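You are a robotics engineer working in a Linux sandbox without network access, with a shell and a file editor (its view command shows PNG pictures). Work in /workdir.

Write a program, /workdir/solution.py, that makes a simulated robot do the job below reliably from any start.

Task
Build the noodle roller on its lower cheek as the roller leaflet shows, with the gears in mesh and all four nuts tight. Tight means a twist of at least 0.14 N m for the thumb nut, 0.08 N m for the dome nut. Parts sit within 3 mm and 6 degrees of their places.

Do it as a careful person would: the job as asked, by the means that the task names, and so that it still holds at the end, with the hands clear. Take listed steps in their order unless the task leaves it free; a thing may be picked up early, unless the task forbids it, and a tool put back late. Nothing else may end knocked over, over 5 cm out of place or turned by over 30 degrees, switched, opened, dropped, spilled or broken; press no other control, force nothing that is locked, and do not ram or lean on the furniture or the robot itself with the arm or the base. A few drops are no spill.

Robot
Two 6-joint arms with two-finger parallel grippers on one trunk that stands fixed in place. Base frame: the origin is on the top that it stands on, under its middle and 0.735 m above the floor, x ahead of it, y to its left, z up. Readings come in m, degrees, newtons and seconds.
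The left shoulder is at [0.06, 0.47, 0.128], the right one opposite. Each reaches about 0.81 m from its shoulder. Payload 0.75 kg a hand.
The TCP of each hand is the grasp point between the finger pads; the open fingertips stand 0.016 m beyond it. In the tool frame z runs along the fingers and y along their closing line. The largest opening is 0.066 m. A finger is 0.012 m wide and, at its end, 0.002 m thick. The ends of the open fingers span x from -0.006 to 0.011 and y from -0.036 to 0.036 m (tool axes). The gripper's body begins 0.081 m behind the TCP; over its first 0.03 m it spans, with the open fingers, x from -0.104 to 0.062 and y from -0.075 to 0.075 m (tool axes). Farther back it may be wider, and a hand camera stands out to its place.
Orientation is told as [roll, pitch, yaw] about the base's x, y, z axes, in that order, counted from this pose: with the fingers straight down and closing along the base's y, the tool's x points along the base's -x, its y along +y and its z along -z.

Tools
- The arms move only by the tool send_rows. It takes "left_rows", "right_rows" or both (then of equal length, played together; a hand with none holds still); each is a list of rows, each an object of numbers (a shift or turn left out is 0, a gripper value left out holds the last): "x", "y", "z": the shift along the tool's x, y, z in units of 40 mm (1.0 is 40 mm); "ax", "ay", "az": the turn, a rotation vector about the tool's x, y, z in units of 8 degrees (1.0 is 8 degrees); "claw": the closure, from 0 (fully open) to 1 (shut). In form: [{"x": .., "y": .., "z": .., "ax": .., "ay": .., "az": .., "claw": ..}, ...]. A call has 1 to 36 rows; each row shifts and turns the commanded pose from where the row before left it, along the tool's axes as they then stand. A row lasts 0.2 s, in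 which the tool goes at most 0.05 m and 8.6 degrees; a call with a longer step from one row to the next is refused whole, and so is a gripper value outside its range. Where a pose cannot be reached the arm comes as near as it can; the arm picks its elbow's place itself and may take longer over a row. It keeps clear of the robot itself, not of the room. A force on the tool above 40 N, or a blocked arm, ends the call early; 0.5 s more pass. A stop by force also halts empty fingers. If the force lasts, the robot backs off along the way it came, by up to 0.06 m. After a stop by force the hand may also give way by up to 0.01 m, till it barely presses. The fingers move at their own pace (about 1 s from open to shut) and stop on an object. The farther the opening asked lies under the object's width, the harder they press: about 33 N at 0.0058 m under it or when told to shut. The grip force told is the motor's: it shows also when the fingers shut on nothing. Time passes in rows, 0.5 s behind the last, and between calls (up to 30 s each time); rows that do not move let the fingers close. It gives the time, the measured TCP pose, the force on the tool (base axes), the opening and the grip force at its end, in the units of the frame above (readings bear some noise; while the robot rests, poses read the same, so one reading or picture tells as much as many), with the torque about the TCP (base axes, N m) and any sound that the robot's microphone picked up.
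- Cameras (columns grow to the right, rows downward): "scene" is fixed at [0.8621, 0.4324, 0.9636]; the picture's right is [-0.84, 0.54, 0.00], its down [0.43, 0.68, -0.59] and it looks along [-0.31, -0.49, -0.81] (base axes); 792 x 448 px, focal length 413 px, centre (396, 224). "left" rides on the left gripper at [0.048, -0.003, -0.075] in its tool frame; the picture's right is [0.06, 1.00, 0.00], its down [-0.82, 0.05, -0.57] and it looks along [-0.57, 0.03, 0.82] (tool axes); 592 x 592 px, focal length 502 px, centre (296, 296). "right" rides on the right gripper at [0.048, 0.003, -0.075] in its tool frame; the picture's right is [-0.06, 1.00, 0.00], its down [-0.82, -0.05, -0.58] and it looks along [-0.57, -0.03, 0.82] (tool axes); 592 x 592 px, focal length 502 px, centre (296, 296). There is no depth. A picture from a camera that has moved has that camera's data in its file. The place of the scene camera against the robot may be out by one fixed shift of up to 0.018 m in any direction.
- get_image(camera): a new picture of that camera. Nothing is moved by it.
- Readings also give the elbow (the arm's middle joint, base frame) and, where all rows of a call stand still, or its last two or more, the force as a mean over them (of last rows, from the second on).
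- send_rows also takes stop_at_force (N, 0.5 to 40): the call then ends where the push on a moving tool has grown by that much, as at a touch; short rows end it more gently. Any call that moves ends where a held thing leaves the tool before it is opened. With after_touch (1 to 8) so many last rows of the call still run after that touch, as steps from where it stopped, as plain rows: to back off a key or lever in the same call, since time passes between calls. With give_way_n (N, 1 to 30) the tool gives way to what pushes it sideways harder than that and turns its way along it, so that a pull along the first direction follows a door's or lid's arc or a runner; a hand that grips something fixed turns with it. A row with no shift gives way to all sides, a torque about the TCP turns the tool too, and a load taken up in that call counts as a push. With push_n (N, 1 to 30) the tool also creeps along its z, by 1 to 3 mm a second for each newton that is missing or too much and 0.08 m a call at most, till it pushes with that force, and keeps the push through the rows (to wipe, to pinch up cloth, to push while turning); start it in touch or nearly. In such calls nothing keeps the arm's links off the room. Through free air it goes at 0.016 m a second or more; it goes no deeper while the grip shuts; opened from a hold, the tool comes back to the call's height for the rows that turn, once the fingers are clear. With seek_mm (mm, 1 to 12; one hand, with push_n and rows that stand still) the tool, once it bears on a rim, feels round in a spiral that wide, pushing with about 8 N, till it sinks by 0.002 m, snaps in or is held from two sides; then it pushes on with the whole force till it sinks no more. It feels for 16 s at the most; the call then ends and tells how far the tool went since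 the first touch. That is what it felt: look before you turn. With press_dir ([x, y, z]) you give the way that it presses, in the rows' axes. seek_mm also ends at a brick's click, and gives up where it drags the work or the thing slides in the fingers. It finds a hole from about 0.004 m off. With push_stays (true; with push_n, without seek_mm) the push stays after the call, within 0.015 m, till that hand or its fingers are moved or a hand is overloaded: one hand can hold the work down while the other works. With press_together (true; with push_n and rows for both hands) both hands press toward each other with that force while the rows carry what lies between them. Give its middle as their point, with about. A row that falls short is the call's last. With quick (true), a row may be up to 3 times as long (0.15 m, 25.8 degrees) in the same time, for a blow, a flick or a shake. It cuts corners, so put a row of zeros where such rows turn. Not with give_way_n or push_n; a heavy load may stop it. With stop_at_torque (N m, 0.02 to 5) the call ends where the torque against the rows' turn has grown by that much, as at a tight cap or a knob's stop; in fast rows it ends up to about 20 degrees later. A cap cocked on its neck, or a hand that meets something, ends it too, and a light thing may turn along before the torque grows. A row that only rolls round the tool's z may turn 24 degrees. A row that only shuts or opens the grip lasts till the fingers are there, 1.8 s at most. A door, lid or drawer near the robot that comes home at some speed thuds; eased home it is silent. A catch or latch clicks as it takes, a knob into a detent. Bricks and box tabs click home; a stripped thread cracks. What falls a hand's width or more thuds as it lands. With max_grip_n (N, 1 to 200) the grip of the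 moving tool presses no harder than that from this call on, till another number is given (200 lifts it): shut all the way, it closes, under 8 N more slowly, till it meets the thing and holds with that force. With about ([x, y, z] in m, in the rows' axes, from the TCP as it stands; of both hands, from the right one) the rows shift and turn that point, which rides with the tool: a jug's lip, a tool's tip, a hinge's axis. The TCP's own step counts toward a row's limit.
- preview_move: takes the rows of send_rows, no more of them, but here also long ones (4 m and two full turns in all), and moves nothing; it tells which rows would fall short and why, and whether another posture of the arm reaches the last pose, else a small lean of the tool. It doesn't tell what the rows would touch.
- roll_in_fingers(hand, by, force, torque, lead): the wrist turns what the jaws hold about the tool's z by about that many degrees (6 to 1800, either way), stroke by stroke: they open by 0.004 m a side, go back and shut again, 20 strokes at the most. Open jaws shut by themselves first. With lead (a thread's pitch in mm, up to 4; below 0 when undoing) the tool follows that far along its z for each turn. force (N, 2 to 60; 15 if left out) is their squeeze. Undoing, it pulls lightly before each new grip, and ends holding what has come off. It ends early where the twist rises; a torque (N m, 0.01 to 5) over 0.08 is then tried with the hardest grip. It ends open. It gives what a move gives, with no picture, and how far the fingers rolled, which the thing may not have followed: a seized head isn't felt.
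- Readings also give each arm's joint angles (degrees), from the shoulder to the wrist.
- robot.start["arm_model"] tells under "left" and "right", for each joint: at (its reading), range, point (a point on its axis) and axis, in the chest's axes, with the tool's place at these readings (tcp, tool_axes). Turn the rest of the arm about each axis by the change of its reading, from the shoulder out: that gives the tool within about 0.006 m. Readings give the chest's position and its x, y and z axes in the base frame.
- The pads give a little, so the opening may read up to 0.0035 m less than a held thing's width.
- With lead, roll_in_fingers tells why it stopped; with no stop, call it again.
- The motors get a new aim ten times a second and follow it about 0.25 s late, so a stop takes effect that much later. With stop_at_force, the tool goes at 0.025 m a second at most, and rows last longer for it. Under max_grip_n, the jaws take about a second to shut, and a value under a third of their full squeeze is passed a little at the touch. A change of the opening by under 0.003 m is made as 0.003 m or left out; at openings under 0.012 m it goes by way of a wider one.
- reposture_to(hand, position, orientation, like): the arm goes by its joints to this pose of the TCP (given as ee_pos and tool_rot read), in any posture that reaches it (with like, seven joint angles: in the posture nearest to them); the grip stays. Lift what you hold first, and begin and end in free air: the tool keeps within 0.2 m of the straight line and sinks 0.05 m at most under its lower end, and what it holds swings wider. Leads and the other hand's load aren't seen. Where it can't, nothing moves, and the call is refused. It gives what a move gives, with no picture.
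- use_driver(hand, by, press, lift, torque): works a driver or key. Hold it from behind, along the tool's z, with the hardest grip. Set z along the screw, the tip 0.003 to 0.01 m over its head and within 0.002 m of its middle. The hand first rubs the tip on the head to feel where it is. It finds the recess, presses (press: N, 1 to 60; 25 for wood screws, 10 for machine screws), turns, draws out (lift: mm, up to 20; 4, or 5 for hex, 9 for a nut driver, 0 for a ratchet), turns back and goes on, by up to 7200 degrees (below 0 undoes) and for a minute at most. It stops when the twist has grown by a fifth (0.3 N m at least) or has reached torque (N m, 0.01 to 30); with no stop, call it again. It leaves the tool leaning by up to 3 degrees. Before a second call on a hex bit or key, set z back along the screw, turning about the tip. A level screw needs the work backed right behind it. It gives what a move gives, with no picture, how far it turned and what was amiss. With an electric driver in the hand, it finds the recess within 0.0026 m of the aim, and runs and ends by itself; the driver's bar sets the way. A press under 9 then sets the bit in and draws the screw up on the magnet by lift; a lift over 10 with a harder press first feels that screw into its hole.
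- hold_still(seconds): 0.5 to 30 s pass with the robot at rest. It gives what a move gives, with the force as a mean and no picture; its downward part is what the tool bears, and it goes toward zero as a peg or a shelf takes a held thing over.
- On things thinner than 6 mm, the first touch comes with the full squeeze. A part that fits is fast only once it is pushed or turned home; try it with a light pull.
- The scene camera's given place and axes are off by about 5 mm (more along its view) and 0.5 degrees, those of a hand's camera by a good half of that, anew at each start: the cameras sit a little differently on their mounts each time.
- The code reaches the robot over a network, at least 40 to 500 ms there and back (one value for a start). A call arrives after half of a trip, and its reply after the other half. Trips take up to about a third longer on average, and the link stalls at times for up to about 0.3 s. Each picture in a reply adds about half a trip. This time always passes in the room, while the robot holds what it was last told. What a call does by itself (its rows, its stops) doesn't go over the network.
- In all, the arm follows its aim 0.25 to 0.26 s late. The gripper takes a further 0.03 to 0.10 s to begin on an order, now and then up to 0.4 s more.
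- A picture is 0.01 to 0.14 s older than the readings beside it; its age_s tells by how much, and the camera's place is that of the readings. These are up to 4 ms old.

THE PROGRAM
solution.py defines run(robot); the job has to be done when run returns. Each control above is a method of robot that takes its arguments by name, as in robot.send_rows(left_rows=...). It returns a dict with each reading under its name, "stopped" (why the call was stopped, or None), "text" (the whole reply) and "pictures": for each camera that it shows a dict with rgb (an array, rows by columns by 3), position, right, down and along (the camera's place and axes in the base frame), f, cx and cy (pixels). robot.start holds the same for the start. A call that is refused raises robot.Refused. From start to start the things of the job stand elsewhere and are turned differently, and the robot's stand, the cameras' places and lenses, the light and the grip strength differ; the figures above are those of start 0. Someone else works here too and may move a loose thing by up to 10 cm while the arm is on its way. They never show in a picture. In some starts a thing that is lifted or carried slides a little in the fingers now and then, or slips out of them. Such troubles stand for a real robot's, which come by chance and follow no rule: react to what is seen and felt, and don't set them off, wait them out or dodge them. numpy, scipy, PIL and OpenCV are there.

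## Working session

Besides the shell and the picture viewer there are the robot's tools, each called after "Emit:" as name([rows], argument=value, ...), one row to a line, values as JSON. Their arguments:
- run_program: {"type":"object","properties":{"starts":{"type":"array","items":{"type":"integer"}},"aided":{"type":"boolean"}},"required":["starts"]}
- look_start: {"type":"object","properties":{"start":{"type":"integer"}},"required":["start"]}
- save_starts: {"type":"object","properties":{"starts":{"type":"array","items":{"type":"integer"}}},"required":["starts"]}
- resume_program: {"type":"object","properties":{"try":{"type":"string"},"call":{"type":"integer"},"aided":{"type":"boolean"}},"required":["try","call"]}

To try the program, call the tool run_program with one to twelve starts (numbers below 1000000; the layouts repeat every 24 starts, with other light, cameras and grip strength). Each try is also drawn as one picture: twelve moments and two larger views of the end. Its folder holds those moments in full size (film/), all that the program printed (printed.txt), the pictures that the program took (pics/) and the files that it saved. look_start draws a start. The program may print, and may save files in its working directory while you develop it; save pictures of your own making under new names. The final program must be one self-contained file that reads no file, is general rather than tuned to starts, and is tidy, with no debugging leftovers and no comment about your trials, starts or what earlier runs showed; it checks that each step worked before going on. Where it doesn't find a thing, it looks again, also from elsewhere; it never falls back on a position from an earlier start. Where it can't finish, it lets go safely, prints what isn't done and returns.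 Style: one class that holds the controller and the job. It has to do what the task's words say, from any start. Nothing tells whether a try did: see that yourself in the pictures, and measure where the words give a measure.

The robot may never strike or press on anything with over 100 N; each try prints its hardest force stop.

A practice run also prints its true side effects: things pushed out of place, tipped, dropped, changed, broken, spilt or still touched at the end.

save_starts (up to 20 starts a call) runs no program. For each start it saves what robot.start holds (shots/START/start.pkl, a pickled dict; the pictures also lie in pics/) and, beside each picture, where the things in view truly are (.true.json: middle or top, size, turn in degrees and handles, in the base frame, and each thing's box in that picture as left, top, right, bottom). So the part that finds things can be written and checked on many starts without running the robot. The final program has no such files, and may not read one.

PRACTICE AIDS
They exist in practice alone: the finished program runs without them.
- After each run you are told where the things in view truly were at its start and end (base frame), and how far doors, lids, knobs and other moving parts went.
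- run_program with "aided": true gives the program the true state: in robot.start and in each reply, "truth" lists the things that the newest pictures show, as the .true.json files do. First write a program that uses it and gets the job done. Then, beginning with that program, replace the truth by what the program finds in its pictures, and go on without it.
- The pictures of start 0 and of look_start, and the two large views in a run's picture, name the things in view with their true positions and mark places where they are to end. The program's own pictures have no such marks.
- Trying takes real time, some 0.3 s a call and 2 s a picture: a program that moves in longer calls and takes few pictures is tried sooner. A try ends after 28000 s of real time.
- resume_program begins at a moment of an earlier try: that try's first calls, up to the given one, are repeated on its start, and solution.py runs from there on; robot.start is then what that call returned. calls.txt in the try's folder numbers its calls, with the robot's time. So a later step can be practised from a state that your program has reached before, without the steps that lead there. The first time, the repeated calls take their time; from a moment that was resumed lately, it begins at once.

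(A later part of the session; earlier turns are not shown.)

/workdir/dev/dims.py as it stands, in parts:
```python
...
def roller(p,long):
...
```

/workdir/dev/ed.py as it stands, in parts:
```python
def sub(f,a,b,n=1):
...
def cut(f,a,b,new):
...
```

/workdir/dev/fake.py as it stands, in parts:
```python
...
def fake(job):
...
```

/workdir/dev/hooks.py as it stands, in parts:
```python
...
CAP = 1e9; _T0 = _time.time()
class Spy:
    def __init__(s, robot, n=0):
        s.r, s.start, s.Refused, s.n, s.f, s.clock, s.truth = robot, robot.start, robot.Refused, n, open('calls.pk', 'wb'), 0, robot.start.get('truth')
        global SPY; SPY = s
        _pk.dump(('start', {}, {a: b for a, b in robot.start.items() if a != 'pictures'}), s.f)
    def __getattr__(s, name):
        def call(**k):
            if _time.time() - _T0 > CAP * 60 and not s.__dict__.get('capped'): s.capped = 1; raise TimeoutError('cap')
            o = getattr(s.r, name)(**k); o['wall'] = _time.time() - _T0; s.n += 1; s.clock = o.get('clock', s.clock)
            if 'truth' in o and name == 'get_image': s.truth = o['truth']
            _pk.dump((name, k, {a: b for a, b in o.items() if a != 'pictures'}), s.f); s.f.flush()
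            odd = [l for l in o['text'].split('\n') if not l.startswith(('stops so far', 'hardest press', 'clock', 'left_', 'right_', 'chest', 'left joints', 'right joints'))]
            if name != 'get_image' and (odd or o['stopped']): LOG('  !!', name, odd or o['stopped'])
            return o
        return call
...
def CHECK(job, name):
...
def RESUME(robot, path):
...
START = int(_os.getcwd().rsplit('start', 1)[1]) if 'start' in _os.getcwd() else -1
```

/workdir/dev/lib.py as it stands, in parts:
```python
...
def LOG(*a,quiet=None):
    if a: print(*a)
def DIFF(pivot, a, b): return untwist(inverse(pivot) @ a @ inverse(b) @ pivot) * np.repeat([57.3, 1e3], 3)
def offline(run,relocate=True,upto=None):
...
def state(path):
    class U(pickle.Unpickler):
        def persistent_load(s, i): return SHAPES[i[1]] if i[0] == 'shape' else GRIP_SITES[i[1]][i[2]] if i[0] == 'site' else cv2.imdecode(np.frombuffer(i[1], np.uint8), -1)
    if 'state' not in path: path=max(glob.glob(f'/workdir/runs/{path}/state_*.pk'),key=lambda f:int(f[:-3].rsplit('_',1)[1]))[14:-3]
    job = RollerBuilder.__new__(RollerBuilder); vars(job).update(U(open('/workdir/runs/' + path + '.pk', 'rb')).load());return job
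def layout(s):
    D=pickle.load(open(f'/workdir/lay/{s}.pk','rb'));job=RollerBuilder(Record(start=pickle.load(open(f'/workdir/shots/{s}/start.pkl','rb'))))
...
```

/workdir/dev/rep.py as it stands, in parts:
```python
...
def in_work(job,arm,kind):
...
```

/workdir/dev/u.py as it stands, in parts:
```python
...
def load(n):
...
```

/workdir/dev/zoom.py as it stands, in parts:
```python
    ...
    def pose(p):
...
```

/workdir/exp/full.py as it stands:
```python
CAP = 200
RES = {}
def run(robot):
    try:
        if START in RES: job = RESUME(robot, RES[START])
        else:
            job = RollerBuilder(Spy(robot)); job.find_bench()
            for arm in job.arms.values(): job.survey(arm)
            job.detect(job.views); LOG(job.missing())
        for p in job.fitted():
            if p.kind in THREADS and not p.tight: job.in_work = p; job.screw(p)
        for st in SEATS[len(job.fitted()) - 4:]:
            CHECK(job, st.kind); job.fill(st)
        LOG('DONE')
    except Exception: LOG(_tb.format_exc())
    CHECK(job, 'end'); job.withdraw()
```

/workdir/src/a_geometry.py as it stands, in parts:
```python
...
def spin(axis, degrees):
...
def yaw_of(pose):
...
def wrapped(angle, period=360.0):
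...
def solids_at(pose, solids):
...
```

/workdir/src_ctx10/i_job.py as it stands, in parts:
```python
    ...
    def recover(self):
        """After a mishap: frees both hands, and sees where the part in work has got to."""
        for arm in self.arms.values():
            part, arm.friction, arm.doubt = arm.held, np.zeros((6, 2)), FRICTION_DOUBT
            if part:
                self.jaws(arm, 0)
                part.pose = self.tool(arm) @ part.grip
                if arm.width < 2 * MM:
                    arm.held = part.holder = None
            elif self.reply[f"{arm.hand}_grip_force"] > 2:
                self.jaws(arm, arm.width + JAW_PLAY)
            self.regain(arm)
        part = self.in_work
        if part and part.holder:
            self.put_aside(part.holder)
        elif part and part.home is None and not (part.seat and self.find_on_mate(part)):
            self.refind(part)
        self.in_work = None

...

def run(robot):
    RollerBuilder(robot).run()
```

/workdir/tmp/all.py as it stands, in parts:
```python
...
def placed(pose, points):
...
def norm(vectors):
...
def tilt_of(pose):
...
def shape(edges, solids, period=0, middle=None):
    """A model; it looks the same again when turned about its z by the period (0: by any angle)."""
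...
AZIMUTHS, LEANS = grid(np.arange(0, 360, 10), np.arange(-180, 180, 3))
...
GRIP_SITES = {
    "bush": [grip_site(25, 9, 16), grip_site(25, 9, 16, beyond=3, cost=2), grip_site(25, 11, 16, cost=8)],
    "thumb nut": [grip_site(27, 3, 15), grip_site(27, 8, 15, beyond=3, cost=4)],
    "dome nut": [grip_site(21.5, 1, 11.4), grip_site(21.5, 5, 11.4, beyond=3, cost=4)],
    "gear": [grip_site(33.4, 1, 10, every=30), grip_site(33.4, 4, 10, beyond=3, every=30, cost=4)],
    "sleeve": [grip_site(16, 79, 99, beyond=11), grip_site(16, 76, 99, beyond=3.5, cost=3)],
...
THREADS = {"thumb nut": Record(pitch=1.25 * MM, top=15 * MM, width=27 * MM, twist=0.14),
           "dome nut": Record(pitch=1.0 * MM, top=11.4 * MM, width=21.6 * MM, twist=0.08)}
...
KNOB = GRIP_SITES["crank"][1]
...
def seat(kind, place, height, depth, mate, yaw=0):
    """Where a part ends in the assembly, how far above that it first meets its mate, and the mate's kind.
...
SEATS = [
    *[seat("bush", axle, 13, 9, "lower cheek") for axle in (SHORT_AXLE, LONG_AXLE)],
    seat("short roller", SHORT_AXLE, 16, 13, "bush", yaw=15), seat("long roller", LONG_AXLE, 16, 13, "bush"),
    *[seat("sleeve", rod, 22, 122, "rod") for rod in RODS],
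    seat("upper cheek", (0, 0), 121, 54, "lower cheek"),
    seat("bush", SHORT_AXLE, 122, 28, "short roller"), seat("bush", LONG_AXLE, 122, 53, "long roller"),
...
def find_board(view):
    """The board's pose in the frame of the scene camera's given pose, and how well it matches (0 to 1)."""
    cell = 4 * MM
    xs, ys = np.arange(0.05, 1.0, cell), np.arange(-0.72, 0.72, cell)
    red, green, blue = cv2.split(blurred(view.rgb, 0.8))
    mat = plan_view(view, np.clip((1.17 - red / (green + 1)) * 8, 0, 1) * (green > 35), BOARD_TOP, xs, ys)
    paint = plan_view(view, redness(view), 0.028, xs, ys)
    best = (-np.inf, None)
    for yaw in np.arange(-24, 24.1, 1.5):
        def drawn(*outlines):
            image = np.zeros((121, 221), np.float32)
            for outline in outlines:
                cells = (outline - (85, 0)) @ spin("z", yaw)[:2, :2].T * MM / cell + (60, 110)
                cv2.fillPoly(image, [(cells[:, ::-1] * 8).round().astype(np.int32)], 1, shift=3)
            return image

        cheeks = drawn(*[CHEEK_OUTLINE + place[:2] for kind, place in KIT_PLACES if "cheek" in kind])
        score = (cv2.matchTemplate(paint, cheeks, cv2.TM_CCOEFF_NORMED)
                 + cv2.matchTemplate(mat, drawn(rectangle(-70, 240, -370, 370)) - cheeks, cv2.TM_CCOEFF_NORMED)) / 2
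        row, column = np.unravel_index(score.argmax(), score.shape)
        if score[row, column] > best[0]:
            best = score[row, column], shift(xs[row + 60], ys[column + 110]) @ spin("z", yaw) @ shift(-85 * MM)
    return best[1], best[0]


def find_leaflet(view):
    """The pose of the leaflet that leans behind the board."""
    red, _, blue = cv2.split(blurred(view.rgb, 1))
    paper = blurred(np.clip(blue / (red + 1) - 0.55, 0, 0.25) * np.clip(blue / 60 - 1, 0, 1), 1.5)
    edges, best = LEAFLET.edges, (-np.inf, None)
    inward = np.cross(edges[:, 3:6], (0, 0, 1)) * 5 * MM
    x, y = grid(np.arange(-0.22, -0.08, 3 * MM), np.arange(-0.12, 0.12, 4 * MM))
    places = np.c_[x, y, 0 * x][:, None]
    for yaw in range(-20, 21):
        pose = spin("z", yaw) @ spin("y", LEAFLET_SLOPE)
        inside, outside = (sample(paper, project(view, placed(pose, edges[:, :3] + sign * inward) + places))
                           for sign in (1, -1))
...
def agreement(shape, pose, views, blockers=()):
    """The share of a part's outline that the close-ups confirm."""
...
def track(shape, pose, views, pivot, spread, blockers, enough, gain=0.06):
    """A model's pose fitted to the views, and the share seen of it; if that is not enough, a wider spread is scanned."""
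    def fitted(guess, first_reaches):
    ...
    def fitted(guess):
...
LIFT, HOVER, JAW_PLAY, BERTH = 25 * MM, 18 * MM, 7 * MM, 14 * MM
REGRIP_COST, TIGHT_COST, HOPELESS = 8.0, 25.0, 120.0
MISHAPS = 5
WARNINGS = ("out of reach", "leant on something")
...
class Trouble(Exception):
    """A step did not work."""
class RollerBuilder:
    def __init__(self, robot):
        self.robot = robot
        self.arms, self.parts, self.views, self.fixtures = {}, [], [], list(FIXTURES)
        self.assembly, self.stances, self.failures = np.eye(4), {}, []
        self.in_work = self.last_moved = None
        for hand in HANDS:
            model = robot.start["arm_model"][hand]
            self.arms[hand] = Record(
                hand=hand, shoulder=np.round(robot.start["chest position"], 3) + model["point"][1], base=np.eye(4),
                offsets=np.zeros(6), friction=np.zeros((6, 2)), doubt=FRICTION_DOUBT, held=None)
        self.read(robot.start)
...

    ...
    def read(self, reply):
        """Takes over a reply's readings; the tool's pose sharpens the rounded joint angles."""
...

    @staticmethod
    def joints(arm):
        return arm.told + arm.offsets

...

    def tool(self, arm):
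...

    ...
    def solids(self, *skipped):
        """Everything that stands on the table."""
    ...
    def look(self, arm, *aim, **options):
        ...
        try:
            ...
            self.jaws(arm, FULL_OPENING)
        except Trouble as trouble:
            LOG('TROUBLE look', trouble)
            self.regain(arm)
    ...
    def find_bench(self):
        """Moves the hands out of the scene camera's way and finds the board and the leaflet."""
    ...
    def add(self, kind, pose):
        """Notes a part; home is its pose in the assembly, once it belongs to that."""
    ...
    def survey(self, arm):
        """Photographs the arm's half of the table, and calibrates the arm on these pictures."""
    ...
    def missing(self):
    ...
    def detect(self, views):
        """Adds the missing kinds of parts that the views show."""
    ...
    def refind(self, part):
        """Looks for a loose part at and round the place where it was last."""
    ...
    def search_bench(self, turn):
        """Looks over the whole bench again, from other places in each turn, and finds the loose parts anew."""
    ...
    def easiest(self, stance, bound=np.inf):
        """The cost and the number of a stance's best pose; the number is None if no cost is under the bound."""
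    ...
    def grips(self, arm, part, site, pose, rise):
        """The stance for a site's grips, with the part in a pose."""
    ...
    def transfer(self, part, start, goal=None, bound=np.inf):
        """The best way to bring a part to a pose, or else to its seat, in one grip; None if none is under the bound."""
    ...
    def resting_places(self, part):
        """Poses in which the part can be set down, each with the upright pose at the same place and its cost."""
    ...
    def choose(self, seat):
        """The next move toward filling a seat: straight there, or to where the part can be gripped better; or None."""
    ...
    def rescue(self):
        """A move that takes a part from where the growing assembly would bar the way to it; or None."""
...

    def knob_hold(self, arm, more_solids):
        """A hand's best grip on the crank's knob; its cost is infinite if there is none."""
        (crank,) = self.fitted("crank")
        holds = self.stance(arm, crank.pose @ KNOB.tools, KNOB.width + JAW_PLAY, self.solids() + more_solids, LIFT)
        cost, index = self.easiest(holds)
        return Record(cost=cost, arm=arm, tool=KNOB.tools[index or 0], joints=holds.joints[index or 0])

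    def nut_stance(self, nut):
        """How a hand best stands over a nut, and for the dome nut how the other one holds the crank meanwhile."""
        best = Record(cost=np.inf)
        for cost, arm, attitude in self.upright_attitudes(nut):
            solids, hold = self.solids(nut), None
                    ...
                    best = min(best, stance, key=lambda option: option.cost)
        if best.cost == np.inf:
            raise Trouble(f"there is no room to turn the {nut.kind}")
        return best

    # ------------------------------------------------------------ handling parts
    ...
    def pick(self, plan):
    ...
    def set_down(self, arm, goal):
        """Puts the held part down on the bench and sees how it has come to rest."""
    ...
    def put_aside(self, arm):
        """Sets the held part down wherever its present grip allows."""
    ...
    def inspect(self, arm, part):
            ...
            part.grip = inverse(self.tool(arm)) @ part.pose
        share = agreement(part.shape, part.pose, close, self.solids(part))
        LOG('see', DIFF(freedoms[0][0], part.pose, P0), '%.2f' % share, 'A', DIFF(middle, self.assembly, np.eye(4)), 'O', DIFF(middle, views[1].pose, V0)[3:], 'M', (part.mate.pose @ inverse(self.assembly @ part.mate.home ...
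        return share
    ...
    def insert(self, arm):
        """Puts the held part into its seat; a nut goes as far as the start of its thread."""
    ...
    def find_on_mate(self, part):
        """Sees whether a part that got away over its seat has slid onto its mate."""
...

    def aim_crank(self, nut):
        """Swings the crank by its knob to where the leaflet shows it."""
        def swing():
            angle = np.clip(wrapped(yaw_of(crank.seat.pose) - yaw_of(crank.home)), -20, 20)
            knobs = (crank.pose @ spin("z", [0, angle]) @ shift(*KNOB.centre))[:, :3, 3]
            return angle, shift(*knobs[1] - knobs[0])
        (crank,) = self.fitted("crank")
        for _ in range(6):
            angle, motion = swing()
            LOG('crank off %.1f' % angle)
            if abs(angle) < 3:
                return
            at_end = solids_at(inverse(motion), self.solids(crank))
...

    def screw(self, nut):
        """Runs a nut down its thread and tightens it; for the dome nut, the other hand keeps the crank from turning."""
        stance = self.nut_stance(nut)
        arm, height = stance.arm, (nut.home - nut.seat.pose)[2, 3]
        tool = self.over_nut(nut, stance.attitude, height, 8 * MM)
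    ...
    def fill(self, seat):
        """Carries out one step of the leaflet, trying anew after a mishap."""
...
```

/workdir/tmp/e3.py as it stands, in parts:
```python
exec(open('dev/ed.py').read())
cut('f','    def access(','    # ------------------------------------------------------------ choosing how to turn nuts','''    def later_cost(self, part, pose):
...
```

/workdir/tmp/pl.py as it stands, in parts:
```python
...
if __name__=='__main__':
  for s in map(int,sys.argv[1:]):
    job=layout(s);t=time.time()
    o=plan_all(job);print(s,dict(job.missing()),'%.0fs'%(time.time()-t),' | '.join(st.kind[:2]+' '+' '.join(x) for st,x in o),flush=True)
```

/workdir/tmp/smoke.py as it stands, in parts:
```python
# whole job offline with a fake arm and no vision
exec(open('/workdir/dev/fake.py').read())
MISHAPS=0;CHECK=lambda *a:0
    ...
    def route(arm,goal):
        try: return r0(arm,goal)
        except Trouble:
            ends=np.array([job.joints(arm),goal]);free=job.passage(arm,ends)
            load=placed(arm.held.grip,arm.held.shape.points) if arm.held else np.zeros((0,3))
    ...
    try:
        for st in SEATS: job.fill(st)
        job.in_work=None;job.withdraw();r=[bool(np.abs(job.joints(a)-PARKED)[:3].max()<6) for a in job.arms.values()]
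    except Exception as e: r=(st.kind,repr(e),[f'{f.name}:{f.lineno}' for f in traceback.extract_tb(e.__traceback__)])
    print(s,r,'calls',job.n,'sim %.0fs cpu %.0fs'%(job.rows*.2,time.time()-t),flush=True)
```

```bash
cd /workdir && cp -r src src_ctx11 && cat > tmp/e.py <<'E'
exec(open('dev/ed.py').read())
sub('d','''        self.assembly, self.stances, self.failures = np.eye(4), {}, []
        self.in_work = self.last_moved = None
''','''        self.assembly, self.stances, self.failures = np.eye(4), {}, []
        self.in_work, self.last_moved = [], None
''')
sub('g','''        share = agreement(part.shape, part.pose, close, self.solids(part))
''','''        if part.holder and part.mate.kind == "bush":
            self.check_bush(part, views)
        share = agreement(part.shape, part.pose, close, self.solids(part))
''')
sub('g','''    @staticmethod
    def seat_pose(part):''','''    def check_bush(self, roller, views):
        """Opens the step of the bush under a held roller again if that bush is no longer in its hole."""
        bush = roller.mate
        others = self.solids(bush) + solids_at(roller.pose, roller.shape.solids)
        _, share = track(bush.shape, bush.pose, views, bush.pose, [0.3, 0.3, 0.01, 1, 1, 0.5], others, 0.35, gain=0.25)
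        if share < 0.35:
            bush.home = None
            self.in_work.append(bush)
            raise Trouble("a bush has left the lower cheek")

    @staticmethod
    def seat_pose(part):''')
sub('f','''    def knob_hold(self, arm, more_solids):
        """A hand's best grip on the crank's knob; its cost is infinite if there is none."""
        (crank,) = self.fitted("crank")
        holds = self.stance(arm, crank.pose @ KNOB.tools, KNOB.width + JAW_PLAY, self.solids() + more_solids, LIFT)
        cost, index''','''    def knob_hold(self, arm, more_solids):
        """A hand's best grip on the crank's knob; its cost is infinite if there is none."""
        (crank,) = self.fitted("crank")
        holds = self.stance(arm, crank.pose @ KNOB.tools, KNOB.width + JAW_PLAY, self.solids() + more_solids, LIFT)
        cost, index''')
sub('f','''    def nut_stance(self, nut):
        """How a hand best stands over a nut, and for the dome nut how the other one holds the crank meanwhile."""
        best = Record(cost=np.inf)
''','''    def nut_stance(self, nut, bound=np.inf):
        """How a hand best stands over a nut, and for the dome nut how the other one holds the crank meanwhile."""
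        best = Record(cost=bound, arm=None)
''')
sub('f','''        if best.cost == np.inf:
            raise Trouble(f"there is no room to turn the {nut.kind}")
        return best
''','''        return best

    def handier_crank(self, nut, bound):
        """How far from its place the crank should stand to bring the dome nut's cost under the bound; or None."""
        (crank,), best = self.fitted("crank"), None
        standing = crank.pose
        for aside in (0, 40, -40):
            crank.pose = standing @ spin("z", yaw_of(crank.seat.pose) + aside - yaw_of(crank.home))
            stance = self.nut_stance(nut, bound)
            if stance.arm:
                bound, best = stance.cost, aside
        crank.pose = standing
        return best
''')
sub('h','''    def aim_crank(self, nut):
        """Swings the crank by its knob to where the leaflet shows it."""
        def swing():
            angle = np.clip(wrapped(yaw_of(crank.seat.pose) - yaw_of(crank.home)), -20, 20)
''','''    def aim_crank(self, nut, aside=0):
        """Swings the crank by its knob to where the leaflet shows it, or so many degrees aside from there."""
        def swing():
            angle = np.clip(wrapped(yaw_of(crank.seat.pose) + aside - yaw_of(crank.home)), -22, 22)
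''')
sub('h','''        for _ in range(6):
            angle, motion = swing()
            LOG('crank off %.1f' % angle)
            if abs(angle) < 3:
''','''        for _ in range(8):
            angle, motion = swing()
            LOG('crank off %.1f' % angle)
            if abs(angle) < (6 if aside else 3):
''')
sub('h','''        stance = self.nut_stance(nut)
        arm, height''','''        stance = self.make_room(nut)
        arm, height''')
sub('h','''    def screw(self, nut):''','''    def make_room(self, nut):
        """The stance for turning a nut; a crank that cramps the hands badly is first swung aside."""
        stance = self.nut_stance(nut)
        if nut.kind == "dome nut":
            aside = self.handier_crank(nut, stance.cost - SWING_COST)
            LOG('aside', aside, stance.cost)
            if aside is not None:
                self.aim_crank(nut, aside)
                stance = self.nut_stance(nut)
        if stance.arm is None:
            raise Trouble(f"there is no room to turn the {nut.kind}")
        return stance

    def screw(self, nut):''')
sub('d','REGRIP_COST, TIGHT_COST, HOPELESS = 8.0, 25.0, 120.0','REGRIP_COST, TIGHT_COST, SWING_COST, HOPELESS = 8.0, 25.0, 25.0, 120.0')
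cut('i','''        part = self.in_work
''','''def run(robot):''','''        while self.in_work:
            part = self.in_work[0]
            if part.holder:
                self.put_aside(part.holder)
            elif part.home is None and not (part.seat and self.find_on_mate(part)):
                self.refind(part)
            self.in_work.pop(0)

    def open_seats(self):
        """The steps of the leaflet that are not done, in their order."""
        done = [part.seat for part in self.fitted() if part.tight or part.kind not in THREADS]
        return [seat for seat in SEATS if all(seat is not other for other in done)]

    def next_move(self, seat):
        plan = seat.kind == "upper cheek" and self.rescue() or self.choose(seat)
        if plan is None:
            self.search_bench(len(self.failures) + 1)
            plan = self.choose(seat)
        if plan is None:
            raise Trouble(f"no {seat.kind} is found within reach")
        return plan

    def advance(self, seat):
        """Makes one move toward a step of the leaflet: a part is put in or put handier, or a nut is screwed down."""
        nuts = [part for part in self.fitted() if part.seat is seat]
        LOG(quiet=self.failures or CHECK(self, 'screw' if nuts else seat.kind))
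        if nuts:
            self.screw(*nuts)
            return
        plan = self.next_move(seat)
        self.in_work = [plan.part]
        self.pick(plan)
        if plan.goal is None:
            self.insert(plan.arm)
        else:
            self.set_down(plan.arm, plan.goal @ plan.turn)
        self.in_work = []

    def build(self):
        """Works through the leaflet, trying anew after a mishap, and leaves the crank as the leaflet shows it."""
        troubled, moves = False, Counter()
        while True:
            try:
                if troubled:
                    self.recover()
                troubled, seats = False, self.open_seats()
                moves[len(seats)] += 1
                if not seats:
                    return self.aim_crank(*self.fitted("dome nut"))
                if moves[len(seats)] > MOST_MOVES:
                    break
                self.advance(seats[0])
                if len(self.open_seats()) < len(seats):
                    self.failures = []
            except Exception:
                LOG('TROUBLE', WHY())
                self.failures.append(self.tool(self.last_moved))
                if len(self.failures) > MISHAPS:
                    raise
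                troubled = True
        raise Trouble(f"the {seats[0].kind} cannot be brought to its seat")

    def withdraw(self):
        """Lets go of everything and takes both hands away."""
        for step in (self.recover, *[partial(self.park, arm) for arm in self.arms.values()] * 2):
            with suppress(Trouble, self.robot.Refused):
                step()

    def run(self):
        try:
            self.find_bench()
            for arm in self.arms.values():
                self.survey(arm)
            self.detect(self.views)
            self.build()
        except Exception as trouble:
            left_to_do = [seat.kind for seat in self.open_seats()] + ["setting the crank's direction"]
            print(f"Stopped: {trouble}. Not done: {', '.join(left_to_do)}.")
        self.withdraw()


''')
sub('d','MISHAPS = 5','MISHAPS, MOST_MOVES = 5, 16')
E
python3 tmp/e.py; cat dev/ed.py; sed -n 1,30p src/a_geometry.py; tail -30 src/i_job.py; cat dev/fake.py
```

```text
def sub(f,a,b,n=1):
    f='/workdir/src/'+F[f];t=open(f).read();assert t.count(a)>=1,(f,a);open(f,'w').write(t.replace(a,b) if n==0 else t.replace(a,b,n))
def cut(f,a,b,new):
    f='/workdir/src/'+F[f];t=open(f).read();i=t.index(a);j=t.index(b,i) if b else len(t);open(f,'w').write(t[:i]+new+t[j:])
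import os
F={n[0]:n for n in os.listdir('/workdir/src') if n.endswith('.py')}
"""Builds the noodle roller with two tilted hands, by fitting part models to the hand cameras' pictures.

Poses are 4x4 matrices in metres, angles are degrees. The working frame is the roller board's: its origin
is on the table under the middle of the lower cheek's bush holes, and x points to the cheek's foot.
"""
from collections import Counter
from itertools import product
from types import SimpleNamespace as Record

import cv2
import numpy as np
from scipy.optimize import least_squares
from scipy.spatial import ConvexHull
from scipy.spatial.transform import Rotation

MM = 1e-3
HANDS = ("left", "right")
SIDE = {"left": -1, "right": 1}


# ---------------------------------------------------------------- frames

def shift(x=0.0, y=0.0, z=0.0):
    x, y, z = np.broadcast_arrays(x, y, z)
    pose = np.tile(np.eye(4), x.shape + (1, 1))
    pose[..., 0, 3], pose[..., 1, 3], pose[..., 2, 3] = x, y, z
    return pose


def spin(axis, degrees):
                    self.failures = []
            except Exception:
                LOG('TROUBLE', WHY())
                self.failures.append(self.tool(self.last_moved))
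                if len(self.failures) > MISHAPS:
                    raise
                troubled = True
        raise Trouble(f"the {seats[0].kind} cannot be brought to its seat")

    def withdraw(self):
        """Lets go of everything and takes both hands away."""
        for step in (self.recover, *[partial(self.park, arm) for arm in self.arms.values()] * 2):
            with suppress(Trouble, self.robot.Refused):
                step()

    def run(self):
        try:
            self.find_bench()
            for arm in self.arms.values():
                self.survey(arm)
            self.detect(self.views)
            self.build()
        except Exception as trouble:
            left_to_do = [seat.kind for seat in self.open_seats()] + ["setting the crank's direction"]
            print(f"Stopped: {trouble}. Not done: {', '.join(left_to_do)}.")
        self.withdraw()


def run(robot):
    RollerBuilder(robot).run()
exec(open('/workdir/dev/lib.py').read())
import traceback
rng=np.random.default_rng(0)
def fake(job):
    job.n=job.rows=0
    for a in job.arms.values(): a.tb=rng.uniform(.75,1.3,6);a.b0=rng.normal(0,[.08,.2,.2,.07,.1,.07]);a.told=PARKED.copy();a.in_step=True;a.friction=np.zeros((6,2));a.doubt=FRICTION_DOUBT;a.aim=forward(a,a.told)
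    def send(arm,aims,**k):
        job.n+=1;job.last_moved=arm;job.rows+=4
        for A in aims:
            if np.isscalar(A):
                job.rows+=5;fn=[f.name for f in traceback.extract_stack()]
                arm.width=(max(A,THREADS[job.in_work.kind].width-.001) if 'run_down' in fn or 'tighten' in fn else A) or (.016 if k.get('max_grip_n')==12 else job.in_work.site.width);continue
            job.rows+=len(job.rows_to(arm,A))
            N=twist(np.r_[rng.normal(0,np.radians(.1),3),rng.normal(0,.0003,3)])
            m=joint_margin(backward(arm,A))
            if m<-4: print('   margin %.1f'%m,job.in_work and job.in_work.kind,[f.name for f in traceback.extract_stack()[-5:-1]],backward(arm,A))
            c=backward(arm,A@N);g=jacobian(arm,c,(0,0,-.1))[5];c=c-LEAD-LEAD_PER_LEVER*g-arm.b0;b=arm.tb*(DEAD_BAND-BAND_PER_LEVER*g);arm.told=np.clip(arm.told,c-b,c+b)
    job.send=send
```

```bash
cd /workdir && cat > tmp/e.py <<'E'
exec(open('dev/ed.py').read())
sub('a','''from collections import Counter
from itertools''','''from collections import Counter
from contextlib import suppress
from functools import partial
from itertools''')
sub('i','with suppress(Trouble, self.robot.Refused):','with suppress(Exception):')
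sub('h','stance.cost - SWING_COST)','stance.cost - SWING_COST * (1 + len(self.failures)))')
sub('d','''        except Trouble as trouble:
            LOG('TROUBLE look', trouble)''','''        except Trouble:
            LOG('TROUBLE look', WHY())''')
E
python3 tmp/e.py
python3 - <<'E'
import re
p='/workdir/dev/hooks.py';t=open(p).read()
t=t.replace("raise TimeoutError('cap')","raise Capped('cap')").replace("class Spy:","""import sys as _sys, contextlib as _cl
class Capped(BaseException): pass
def WHY(): return _sys.exc_info()[1] if isinstance(_sys.exc_info()[1], Trouble) else 'Error ' + _tb.format_exc()
@_cl.contextmanager
def suppress(*k):
    try: yield
    except k: LOG('TROUBLE suppressed', WHY())
class Spy:""")
open(p,'w').write(t)
open('/workdir/exp/full.py','w').write('''CAP = 215
RES = {}
def run(robot):
    try:
        if START in RES: job = RESUME(robot, RES[START]); job.in_work = []
        else:
            job = RollerBuilder(Spy(robot)); job.find_bench()
            for arm in job.arms.values(): job.survey(arm)
            job.detect(job.views); LOG(job.missing())
        job.build()
        LOG('DONE')
    except (Exception, Capped): LOG(_tb.format_exc())
    CHECK(job, 'end'); job.withdraw()
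''')
p='/workdir/dev/lib.py';t=open(p).read()
t=t.replace("def DIFF(","import traceback\ndef WHY(): return sys.exc_info()[1] if isinstance(sys.exc_info()[1], Trouble) else 'Error '+traceback.format_exc()\nCHECK=lambda *a:0\ndef DIFF(",1).replace(".load());return job\ndef layout",".load());job.in_work=[];return job\ndef layout");open(p,'w').write(t)
p='/workdir/dev/fake.py';t=open(p).read()
t=t.replace("THREADS[job.in_work.kind]","THREADS[job.open_seats()[0].kind]").replace("job.in_work.site","job.in_work[0].site").replace("job.in_work and job.in_work.kind","[s.kind for s in job.open_seats()[:1]]");open(p,'w').write(t)
p='/workdir/tmp/smoke.py';t=open(p).read()
t=t.replace("for st in SEATS: job.fill(st)","job.build()").replace("job.in_work=None;","").replace("r=(st.kind,","r=([s.kind for s in job.open_seats()[:1]],").replace("job=layout(s);","job=layout(s) if 'DOME' not in os.environ else upto(s);").replace("for s in map","""def upto(s):
    job=layout(s)
    for st in SEATS[:int(os.environ['DOME'])]:
        p=next((p for p in job.parts if p.kind==st.kind and p.home is None),None)
        if p is None: job.add(st.kind,st.pose);p=job.parts[-1]
        p.seat,p.turn,p.tight=st,np.eye(4),True;p.mate=min(job.fitted(st.mate), key=lambda mate: norm((mate.home - st.pose)[:3, 3]));p.pose=p.home=st.pose
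    return job
for s in map""");open(p,'w').write(t)
E
grep -h TROUBLE runs/02[34]_*/log.txt | sed 's/^.*TROUBLE//' | cut -c1-90 | sort | uniq -c | sort -rn | head -30; ls lay; cat tmp/pl.py
export OMP_NUM_THREADS=1; (DOME=16 L=TROUBLE,aside,screw timeout 500 python3 tmp/smoke.py 2 1 12 8 2>&1 | cut -c1-300 | head -30) & (DOME=16 L=TROUBLE,aside,screw timeout 500 python3 tmp/smoke.py 22 6 0 21 10 2>&1 | cut -c1-300| head -30); wait
```

```text
      7  the dome nut is not seen on its thread
      6  the thumb nut is not where it was
      6  the gear is not where it was
      5  no upper cheek is found within reach
      5  no dome nut is found within reach
      4  no short roller is found within reach
      2  the right arm reported: leant on something
      2  the left arm reported: out of reach
      2  the left arm cannot go there
      2  the fingers missed the bush
      2  the crank does not go home
      1  the right hand has come down on something
      1  the right arm reported: stopped in row 5 (right hand): the held thing left the tool; the 
      1  the right arm finds no free way
      1  the long roller has shifted too far in the fingers
      1  the left hand has come down on something
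      1  the left arm reported: stopped in row 6 (left hand): the held thing left the tool; the co
      1  the left arm reported: stopped in row 27 (left hand): the arm was blocked (forearm on som
      1  the left arm reported: stopped in row 24 (left hand): the arm was blocked (forearm on som
      1  the left arm reported: stopped in row 1 (left hand): the held thing left the tool; the co
      1  the left arm reported: leant on something
      1  the gear does not go home
      1  the fingers missed the gear
      1  the fingers missed the dome nut
      1  the fingers missed the crank
      1  the dome nut is not where it was
      1  the dome nut is not seen in the fingers
      1  the dome nut does not enter
      1  the dome nut does not come tight
      1  the crank has shifted too far in the fingers
0.pk
1.pk
10.pk
11.pk
12.pk
13.pk
14.pk
15.pk
16.pk
17.pk
18.pk
19.pk
2.pk
20.pk
21.pk
22.pk
23.pk
3.pk
4.pk
5.pk
6.pk
7.pk
8.pk
9.pk
# planning only: whole job with teleporting parts
exec(open('/workdir/dev/lib.py').read())
def plan_all(job,verbose=False):
    out=[]
    for st in SEATS:
        job.failures=[];steps=[]
        for k in range(6):
            t=time.time();plan=st.kind=='upper cheek' and job.rescue() or job.choose(st)
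            if not plan: steps.append('NONE');out.append((st,steps));return out
            p=plan.part
            if plan.goal is not None:
                p.pose=plan.goal@plan.turn;steps.append('%s(%d,%d,t%d)c%d'%((p.kind+':')*(p.kind!=st.kind)+plan.arm.hand[0],*p.pose[:2,3]*1e3,tilt_of(p.pose),plan.cost));continue
            p.turn=plan.turn;p.pose=p.home=job.seat_pose(p);steps.append('%sc%d'%(plan.arm.hand[0],plan.cost));break
        out.append((st,steps))
    return out
if __name__=='__main__':
  for s in map(int,sys.argv[1:]):
    job=layout(s);t=time.time()
    o=plan_all(job);print(s,dict(job.missing()),'%.0fs'%(time.time()-t),' | '.join(st.kind[:2]+' '+' '.join(x) for st,x in o),flush=True)
   aside None 32.42059746154698
   screw left 10 c32
22 [True, True] calls 69 sim 189s cpu 19s
   aside None 39.681347865146094
   screw left 18 c39
6 [True, True] calls 95 sim 245s cpu 53s
   aside None 63.08805529733846
   screw right 27 c63
0 [True, True] calls 97 sim 265s cpu 64s
   aside None 54.14640304582231
   screw right 29 c54
21 [True, True] calls 100 sim 261s cpu 52s
   aside None 28.905700641693613
   screw right 7 c28
10 [True, True] calls 67 sim 187s cpu 20s
   aside -40 92.31165518882577
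   screw right 27 c52
2 [True, True] calls 122 sim 312s cpu 148s
   aside -40 94.17885468481018
   screw right 26 c47
1 [True, True] calls 122 sim 312s cpu 146s
   aside 40 80.2751308171336
   screw left 25 c45
12 [True, True] calls 136 sim 330s cpu 166s
```

```bash
cd /workdir && grep -E 'not seen on its thread|does not come tight' runs/02[34]_*/log.txt | cut -c1-150; grep -E 'TROUBLE|DONE|Error' runs/024_start4[58]/log.txt | cut -c1-170; export OMP_NUM_THREADS=1; (timeout 560 python3 tmp/pl.py 2 12 1 8 22 6 > tmp/pl_a.txt 2>&1 ) & (timeout 560 python3 tmp/pl.py 0 21 3 23 16 10 > tmp/pl_b.txt 2>&1); wait; cut -c1-420 tmp/pl_a.txt tmp/pl_b.txt
```

```text
runs/023_start31/log.txt:[1036 1916s] TROUBLE the dome nut is not seen on its thread
runs/023_start33/log.txt:[803 1679s] TROUBLE the dome nut is not seen on its thread
runs/023_start33/log.txt:[807 1700s] TROUBLE the dome nut is not seen on its thread
runs/023_start33/log.txt:[811 1721s] TROUBLE the dome nut is not seen on its thread
runs/023_start33/log.txt:[823 1781s] TROUBLE the dome nut is not seen on its thread
runs/023_start33/log.txt:    raise Trouble(f"the {nut.kind} is not seen on its thread")
runs/023_start33/log.txt:<run_path>.Trouble: the dome nut is not seen on its thread
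runs/023_start42/log.txt:[844 1761s] TROUBLE the dome nut is not seen on its thread
runs/023_start42/log.txt:[848 1784s] TROUBLE the dome nut is not seen on its thread
runs/024_start50/log.txt:[1310 2392s] TROUBLE the dome nut does not come tight
runs/024_start45/log.txt:[418 710s] TROUBLE the left arm cannot go there
runs/024_start45/log.txt:[767 1467s] TROUBLE the gear is not where it was
runs/024_start48/log.txt:[994 2024s] TROUBLE the left arm reported: stopped in row 27 (left hand): the arm was blocked (forearm on something outside); the commanded pose 
runs/024_start48/log.txt:[1023 2088s] TROUBLE the fingers missed the crank
runs/024_start48/log.txt:[1043 2142s] TROUBLE the left arm reported: stopped in row 24 (left hand): the arm was blocked (forearm on something outside); the commanded pose
runs/024_start48/log.txt:    if _time.time() - _T0 > CAP * 60 and not s.__dict__.get('capped'): s.capped = 1; raise TimeoutError('cap')
runs/024_start48/log.txt:TimeoutError: cap
2 {} 35s bu rc12 | bu lc12 | sh rc5 | lo rc8 | sl rc9 | sl rc18 | sl rc4 | up lc13 | bu rc2 | bu rc5 | th lc5 | th lc2 | th l(-26,316,t90)c28 lc8 | ge rc3 | ge lc4 | cr lc11 | do lc4
12 {} 72s bu lc5 | bu r(-30,-129,t0)c24 lc14 | sh rc5 | lo rc7 | sl rc7 | sl rc11 | sl rc3 | up lc12 | bu rc3 | bu rc4 | th lc5 | th lc2 | th lc7 | ge lc5 | ge rc5 | cr lc6 | do l(-15,248,t90)c24 lc3
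1 {} 59s bu rc7 | bu NONE
8 {} 40s bu rc3 | bu rc17 | sh rc5 | lo rc7 | sl rc8 | sl rc9 | sl rc4 | up gear:r(0,-279,t0)c10 lc11 | bu rc3 | bu rc6 | th lc3 | th lc1 | th lc6 | ge rc3 | ge rc5 | cr l(-29,280,t10)c21 lc6 | do lc3
22 {} 30s bu rc3 | bu lc10 | sh rc5 | lo rc8 | sl rc7 | sl lc8 | sl rc4 | up lc10 | bu rc2 | bu rc4 | th lc2 | th lc3 | th lc4 | ge rc3 | ge l(52,254,t90)c37 lc4 | cr lc11 | do rc4
6 {} 65s bu rc3 | bu rc6 | sh rc4 | lo rc6 | sl rc4 | sl rc5 | sl rc3 | up lc11 | bu rc1 | bu r(6,-223,t90)c27 rc4 | th lc3 | th lc2 | th rc5 | ge lc4 | ge rc8 | cr l(130,129,t10)c22 lc9 | do l(54,258,t90)c24 lc3
0 {} 51s bu rc18 | bu lc13 | sh rc5 | lo rc7 | sl rc6 | sl rc8 | sl rc3 | up lc15 | bu rc2 | bu r(6,-223,t90)c25 rc3 | th lc8 | th lc3 | th lc14 | ge lc6 | ge lc10 | cr l(-9,242,t10)c29 lc10 | do lc4
21 {} 68s bu rc3 | bu rc6 | sh rc5 | lo rc6 | sl rc5 | sl rc7 | sl rc3 | up lc11 | bu rc2 | bu lc4 | th lc4 | th lc2 | th lc5 | ge rc4 | ge lc3 | cr r(159,-347,t10)c29 rc11 | do lc6
3 {} 86s bu rc3 | bu rc16 | sh rc4 | lo rc6 | sl rc4 | sl rc5 | sl rc3 | up lc12 | bu rc1 | bu rc5 | th rc3 | th lc2 | th lc6 | ge rc4 | ge lc4 | cr l(-39,280,t89)c53 l(-12,270,t10)c27 lc8 | do lc8
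23 {} 43s bu rc4 | bu rc6 | sh rc5 | lo rc6 | sl rc4 | sl rc9 | sl rc3 | up lc11 | bu rc2 | bu lc3 | th lc4 | th lc2 | th rc5 | ge lc22 | ge r(132,-334,t90)c30 rc11 | cr lc9 | do lc7
16 {} 29s bu lc4 | bu r(160,-330,t0)c18 rc6 | sh rc5 | lo rc8 | sl rc7 | sl r(160,-9,t0)c26 lc5 | sl rc4 | up lc11 | bu rc3 | bu rc15 | th lc3 | th lc1 | th lc3 | ge lc3 | ge lc3 | cr lc9 | do lc2
10 {} 43s bu rc3 | bu rc5 | sh rc4 | lo rc6 | sl rc3 | sl rc4 | sl rc2 | up lc12 | bu rc1 | bu rc2 | th rc1 | th rc2 | th lc6 | ge lc8 | ge lc4 | cr lc6 | do lc3
```

```bash
cd /workdir && sed -n '/^HAND_BODY/,/^def arm_solids/p' src/a_geometry.py | head -70; diff src_024/a_geometry.py src/a_geometry.py; cat > tmp/t1.py <<'E'
exec(open('/workdir/dev/lib.py').read())
for s in map(int,sys.argv[1:]):
    job=layout(s);st=SEATS[0];plan=job.choose(st);p=plan.part;p.turn=plan.turn;p.pose=p.home=job.seat_pose(p)
    plan=job.choose(SEATS[1]);print(s,plan and plan.cost)
    b=[p for p in job.parts if p.kind=='bush' and p.home is None][0]
    for site in GRIP_SITES['bush']:
        for arm in job.arms.values():
            S=job.grips(arm,b,site,job.seat_pose(b),b.seat.depth+HOVER);c,i=job.easiest(S)
            print('  ',arm.hand,np.isfinite(S.cost).sum(),c,i is not None and (AZIMUTHS[i],LEANS[i]))
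E
OMP_NUM_THREADS=1 timeout 500 python3 tmp/t1.py 1 2 12
```

```text
HAND_BODY = np.vstack([
    box_points((-16, -75, -101), (19, 75, -76), 9),
    box_points((19, -35, -106), (35, 35, -95)),
    box_points((-28, -60, -104), (-27, 60, -89), 9),
    box_points((-26, -30, -215), (26, 30, -101), 15),
    box_points((-68, -17, -135), (-26, 17, -108), 14),
    placed(shift(-85, 0, -105) @ spin("y", 25), box_points((-20, -27, -13), (20, 27, 13))),
    placed(shift(52.5, 0, -84) @ spin("y", -35), box_points((-8, -11, -8), (8, 11, 8))),
]) * MM
HAND_CORNERS = HAND_BODY[ConvexHull(HAND_BODY).vertices]
HAND_MARGIN = np.r_[np.tile(np.clip(0.05 * (FINGERTIP[2] - FINGER[:, 2]), 0, 3 * MM), 2), [4 * MM] * len(HAND_BODY)]
UPPER_ARM_BALLS = placed(shift(z=-UPPER_ARM) @ spin("y", -ELBOW_CROOK), MM * np.array(
    [(0, 0, z) for z in range(120, 240, 20)] + [(x, y, z) for x, z in ((0, 250), (0, 290), (50, 300)) for y in (-22, 22)]))
LIMB_RADII = np.repeat([31, 48, 47, 42], [6, 6, 8, 2]) * MM


def hand_points(opening):
    finger = FINGER + (0, opening / 2, 0)
    return np.vstack([finger, finger * (1, -1, 1), HAND_BODY])


# ---------------------------------------------------------------- solids

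def block(low, high):
    """A box between two corners given in mm."""
    low, high = np.array(low) * MM, np.array(high) * MM
    return Record(pose=shift(*(low + high) / 2), half=(high - low) / 2, round=False)


def drum(radius, bottom, top, x=0, y=0):
    """An upright cylinder given in mm."""
    return Record(pose=shift(x * MM, y * MM, (bottom + top) * MM / 2),
                  half=np.array([radius, radius, (top - bottom) / 2]) * MM, round=True)


def solids_at(pose, solids):
    return [Record(pose=pose @ solid.pose, half=solid.half, round=solid.round) for solid in solids]


def distances(points, solid):
    local = np.abs((points - solid.pose[:3, 3]) @ solid.pose[:3, :3])
    if solid.round:
        beyond = np.stack([np.hypot(local[..., 0], local[..., 1]), local[..., 2]], -1) - solid.half[1:]
    else:
        beyond = local - solid.half
    return norm(np.maximum(beyond, 0)) + np.minimum(beyond.max(-1), 0)


def clearance(points, margins, solids, enough=0.015):
    """The least room that balls round the points have to the table and the solids.

    The balls count as larger against thin solids, which might otherwise pass between them.
    """
    room = min(enough, (points[:, 2] - margins).min())
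    if not solids:
        return room
    poses = np.array([solid.pose for solid in solids])
    extent = (np.abs(poses[:, :3, :3]) @ np.array([solid.half for solid in solids])[..., None])[..., 0]
    extent += enough + np.max(margins)
    near = ((poses[:, :3, 3] + extent > points.min(0)) & (poses[:, :3, 3] - extent < points.max(0))).all(1)
    for index in np.flatnonzero(near):
        swelling = 2 * np.minimum(margins, 2 * MM) * (solids[index].half[:2].max() < 6.5 * MM)
        room = min(room, (distances(points, solids[index]) - margins - swelling).min())
    return room


def hidden(points, eye, solids, skin=0.3 * MM):
    """Which points the solids hide from the eye."""
    if not solids or not len(points):
        return np.zeros(len(points), bool)
6a7,8
> from contextlib import suppress
> from functools import partial
187a190
>     box_points((-28, -60, -104), (-27, 60, -89), 9),
1 None
   left 328 7.88330054928119 (np.int64(90), np.int64(-57))
   right 351 inf False
   left 329 7.692071428200633 (np.int64(90), np.int64(-57))
   right 350 inf False
   left 336 7.429060463242555 (np.int64(90), np.int64(-57))
   right 358 inf False
2 12.271757728842989
   left 309 7.82294080408617 (np.int64(90), np.int64(-57))
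   right 383 inf False
   left 312 7.63205674694693 (np.int64(90), np.int64(-57))
   right 383 inf False
   left 317 7.369695533573422 (np.int64(90), np.int64(-57))
   right 393 inf False
12 24.810830486440263
   left 373 7.642369836911055 (np.int64(90), np.int64(-63))
   right 451 inf False
   left 378 4.358021674253692 (np.int64(160), np.int64(-57))
   right 452 inf False
   left 381 2.6597174300775914 (np.int64(170), np.int64(-51))
   right 458 inf False
```

```bash
cd /workdir && cat > tmp/t1.py <<'E'
exec(open('/workdir/dev/lib.py').read())
s=1
job=layout(s);print([(p.kind,(p.pose[:3,3]*1e3).round(),round(float(tilt_of(p.pose)))) for p in job.parts[10:]]);print([(placed(a.base,a.shoulder)*1e3).round() for a in job.arms.values()],job.leaflet.pose[:3,3]*1e3)
st=SEATS[0];plan=job.choose(st);p=plan.part;p.turn=plan.turn;p.pose=p.home=job.seat_pose(p)
plan=job.choose(SEATS[1]);print(s,plan and plan.cost)
for b in [p for p in job.parts if p.kind=='bush' and p.home is None]:
    print(b.pose[:3,3]*1e3,tilt_of(b.pose))
    for pl in job.resting_places(b):
        f=job.transfer(b,b.pose,pl.pose,100);g=job.transfer(b,pl.pose,None,100)
        print('   ',(pl.pose[:3,3]*1e3).round(),round(float(tilt_of(pl.pose))),f and (f.arm.hand,round(f.cost)),g and (g.arm.hand,round(g.cost)))
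    break
E
OMP_NUM_THREADS=1 timeout 500 python3 tmp/t1.py; grep -E 'pick bush' runs/023_start25/log.txt | head; grep -n -A12 '^RESTS\|^ATTITUDES' src/c_vision.py | head -40
```

```text
[('gear', array([190., -22.,  12.]), 0), ('gear', array([-13., 144.,  12.]), 0), ('thumb nut', array([102., 141.,  12.]), 0), ('thumb nut', array([167., 103.,  12.]), 0), ('thumb nut', array([140., 424.,  15.]), 180), ('dome nut', array([-58., -67.,  12.]), 0), ('bush', array([ 251., -323.,    9.]), 73), ('bush', array([ 145., -331.,   12.]), 0), ('bush', array([  41., -351.,   12.]), 0), ('bush', array([  30., -137.,   12.]), 0), ('crank', array([232., 249.,  13.]), 12)]
[array([-433.,  485.,  129.]), array([-425., -457.,  129.])] [-209.19  -19.99  131.88]
1 None
[ 251.47 -323.04    8.96] 73.45525555013874
    [-30. 290.  12.] 0 None ('left', 11)
    [ -30. -130.   12.] 0 None None
    [150.  30.  12.] 0 None ('left', 15)
    [-30. 240.  12.] 0 None ('left', 11)
    [ 160. -330.   12.] 0 None None
    [100. -90.  12.] 0 None None
    [-30. 190.  12.] 0 None ('left', 11)
    [ 170. -280.   12.] 0 None None
    [70. 90. 12.] 0 None ('left', 12)
    [160. 220.  12.] 0 None ('left', 22)
    [ 170. -230.   12.] 0 None None
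    [140. -60.  12.] 0 None None
    [160. 170.  12.] 0 None ('left', 13)
    [   0. -280.   12.] 0 None None
    [200.  40.  12.] 0 None ('left', 20)
    [-38. 290.  25.] 90 None ('left', 12)
    [-37. 286.  25.] 90 None ('left', 14)
    [-34. 283.  25.] 90 None ('left', 14)
    [-30. 282.  25.] 90 None ('left', 11)
    [-26. 283.  25.] 90 None ('left', 12)
    [-23. 286.  25.] 90 None ('left', 16)
    [-22. 290.  25.] 90 None ('left', 11)
    [-23. 294.  25.] 90 None ('left', 17)
    [-26. 297.  25.] 90 None ('left', 10)
    [-30. 298.  25.] 90 None ('left', 10)
    [-34. 297.  25.] 90 None ('left', 14)
    [-37. 294.  25.] 90 None ('left', 15)
    [ -38. -130.   25.] 90 ('right', 7) None
    [ -37. -134.   25.] 90 ('right', 9) None
    [ -34. -137.   25.] 90 ('right', 14) None
    [ -30. -138.   25.] 90 ('right', 15) None
    [ -26. -137.   25.] 90 ('right', 20) None
    [ -23. -134.   25.] 90 ('right', 14) None
    [ -22. -130.   25.] 90 None None
    [ -23. -126.   25.] 90 None None
    [ -26. -123.   25.] 90 ('right', 15) None
    [ -30. -122.   25.] 90 ('right', 13) None
    [ -34. -123.   25.] 90 ('right', 13) None
    [ -37. -126.   25.] 90 ('right', 10) None
    [142.  30.  25.] 90 None None
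    [143.  26.  25.] 90 None None
    [146.  23.  25.] 90 None None
    [150.  22.  25.] 90 None None
    [154.  23.  25.] 90 None ('left', 48)
    [157.  26.  25.] 90 None None
    [158.  30.  25.] 90 None None
    [157.  34.  25.] 90 None None
    [154.  37.  25.] 90 None None
    [150.  38.  25.] 90 None None
    [146.  37.  25.] 90 None None
    [143.  34.  25.] 90 None None
[98 161s] pick bush right L-44 c6  [-0.2   0.3   0.05] 0.92
[123 197s] pick bush right L-48 c10  [ 0.01 -0.25 -0.02] 0.87
[144 241s] pick bush right L-57 c16  [-0.76  0.12 -0.07] 0.77
[164 296s] pick bush right L-98 c37 stage [-0.25 -0.56 -0.02] 0.73
[194 338s] pick bush right L-50 c18  [-0.12  0.41  0.02] 0.86
592:ATTITUDES = {
593-    "bush": ANY_WAY, "dome nut": ANY_WAY, "thumb nut": ANY_WAY, "crank": [CRANK_UP, CRANK_OVER],
594-    "gear": [round_attitudes([0], (0, 7.5, 15, 22.5)), round_attitudes([15, 30, 45, 60, 75, 90], (0, 10, 20))],
595-    "sleeve": [LYING[0][:45], LYING[1][:180]], "short roller": LYING, "long roller": LYING,
596-}
597-TALL = ("sleeve", "short roller", "long roller")
598-MATERIALS = {"red": ["upper cheek"], "white": ["gear"], "black": ["sleeve", "thumb nut"], "brass": ["bush", "dome nut"],
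599-             "steel": ["crank", "long roller", "short roller"]}
600-ON_SIDE = long_attitudes([(90, 0)], 30)
601:RESTS = {**dict.fromkeys(["bush", "thumb nut", "dome nut", "sleeve", "gear"], [np.eye(4)] + ON_SIDE),
602-         "crank": long_attitudes([(11, 0), (0, 89), (0, -89)], 30),
603-         "short roller": ON_SIDE, "long roller": ON_SIDE, "upper cheek": [np.eye(4)]}
```

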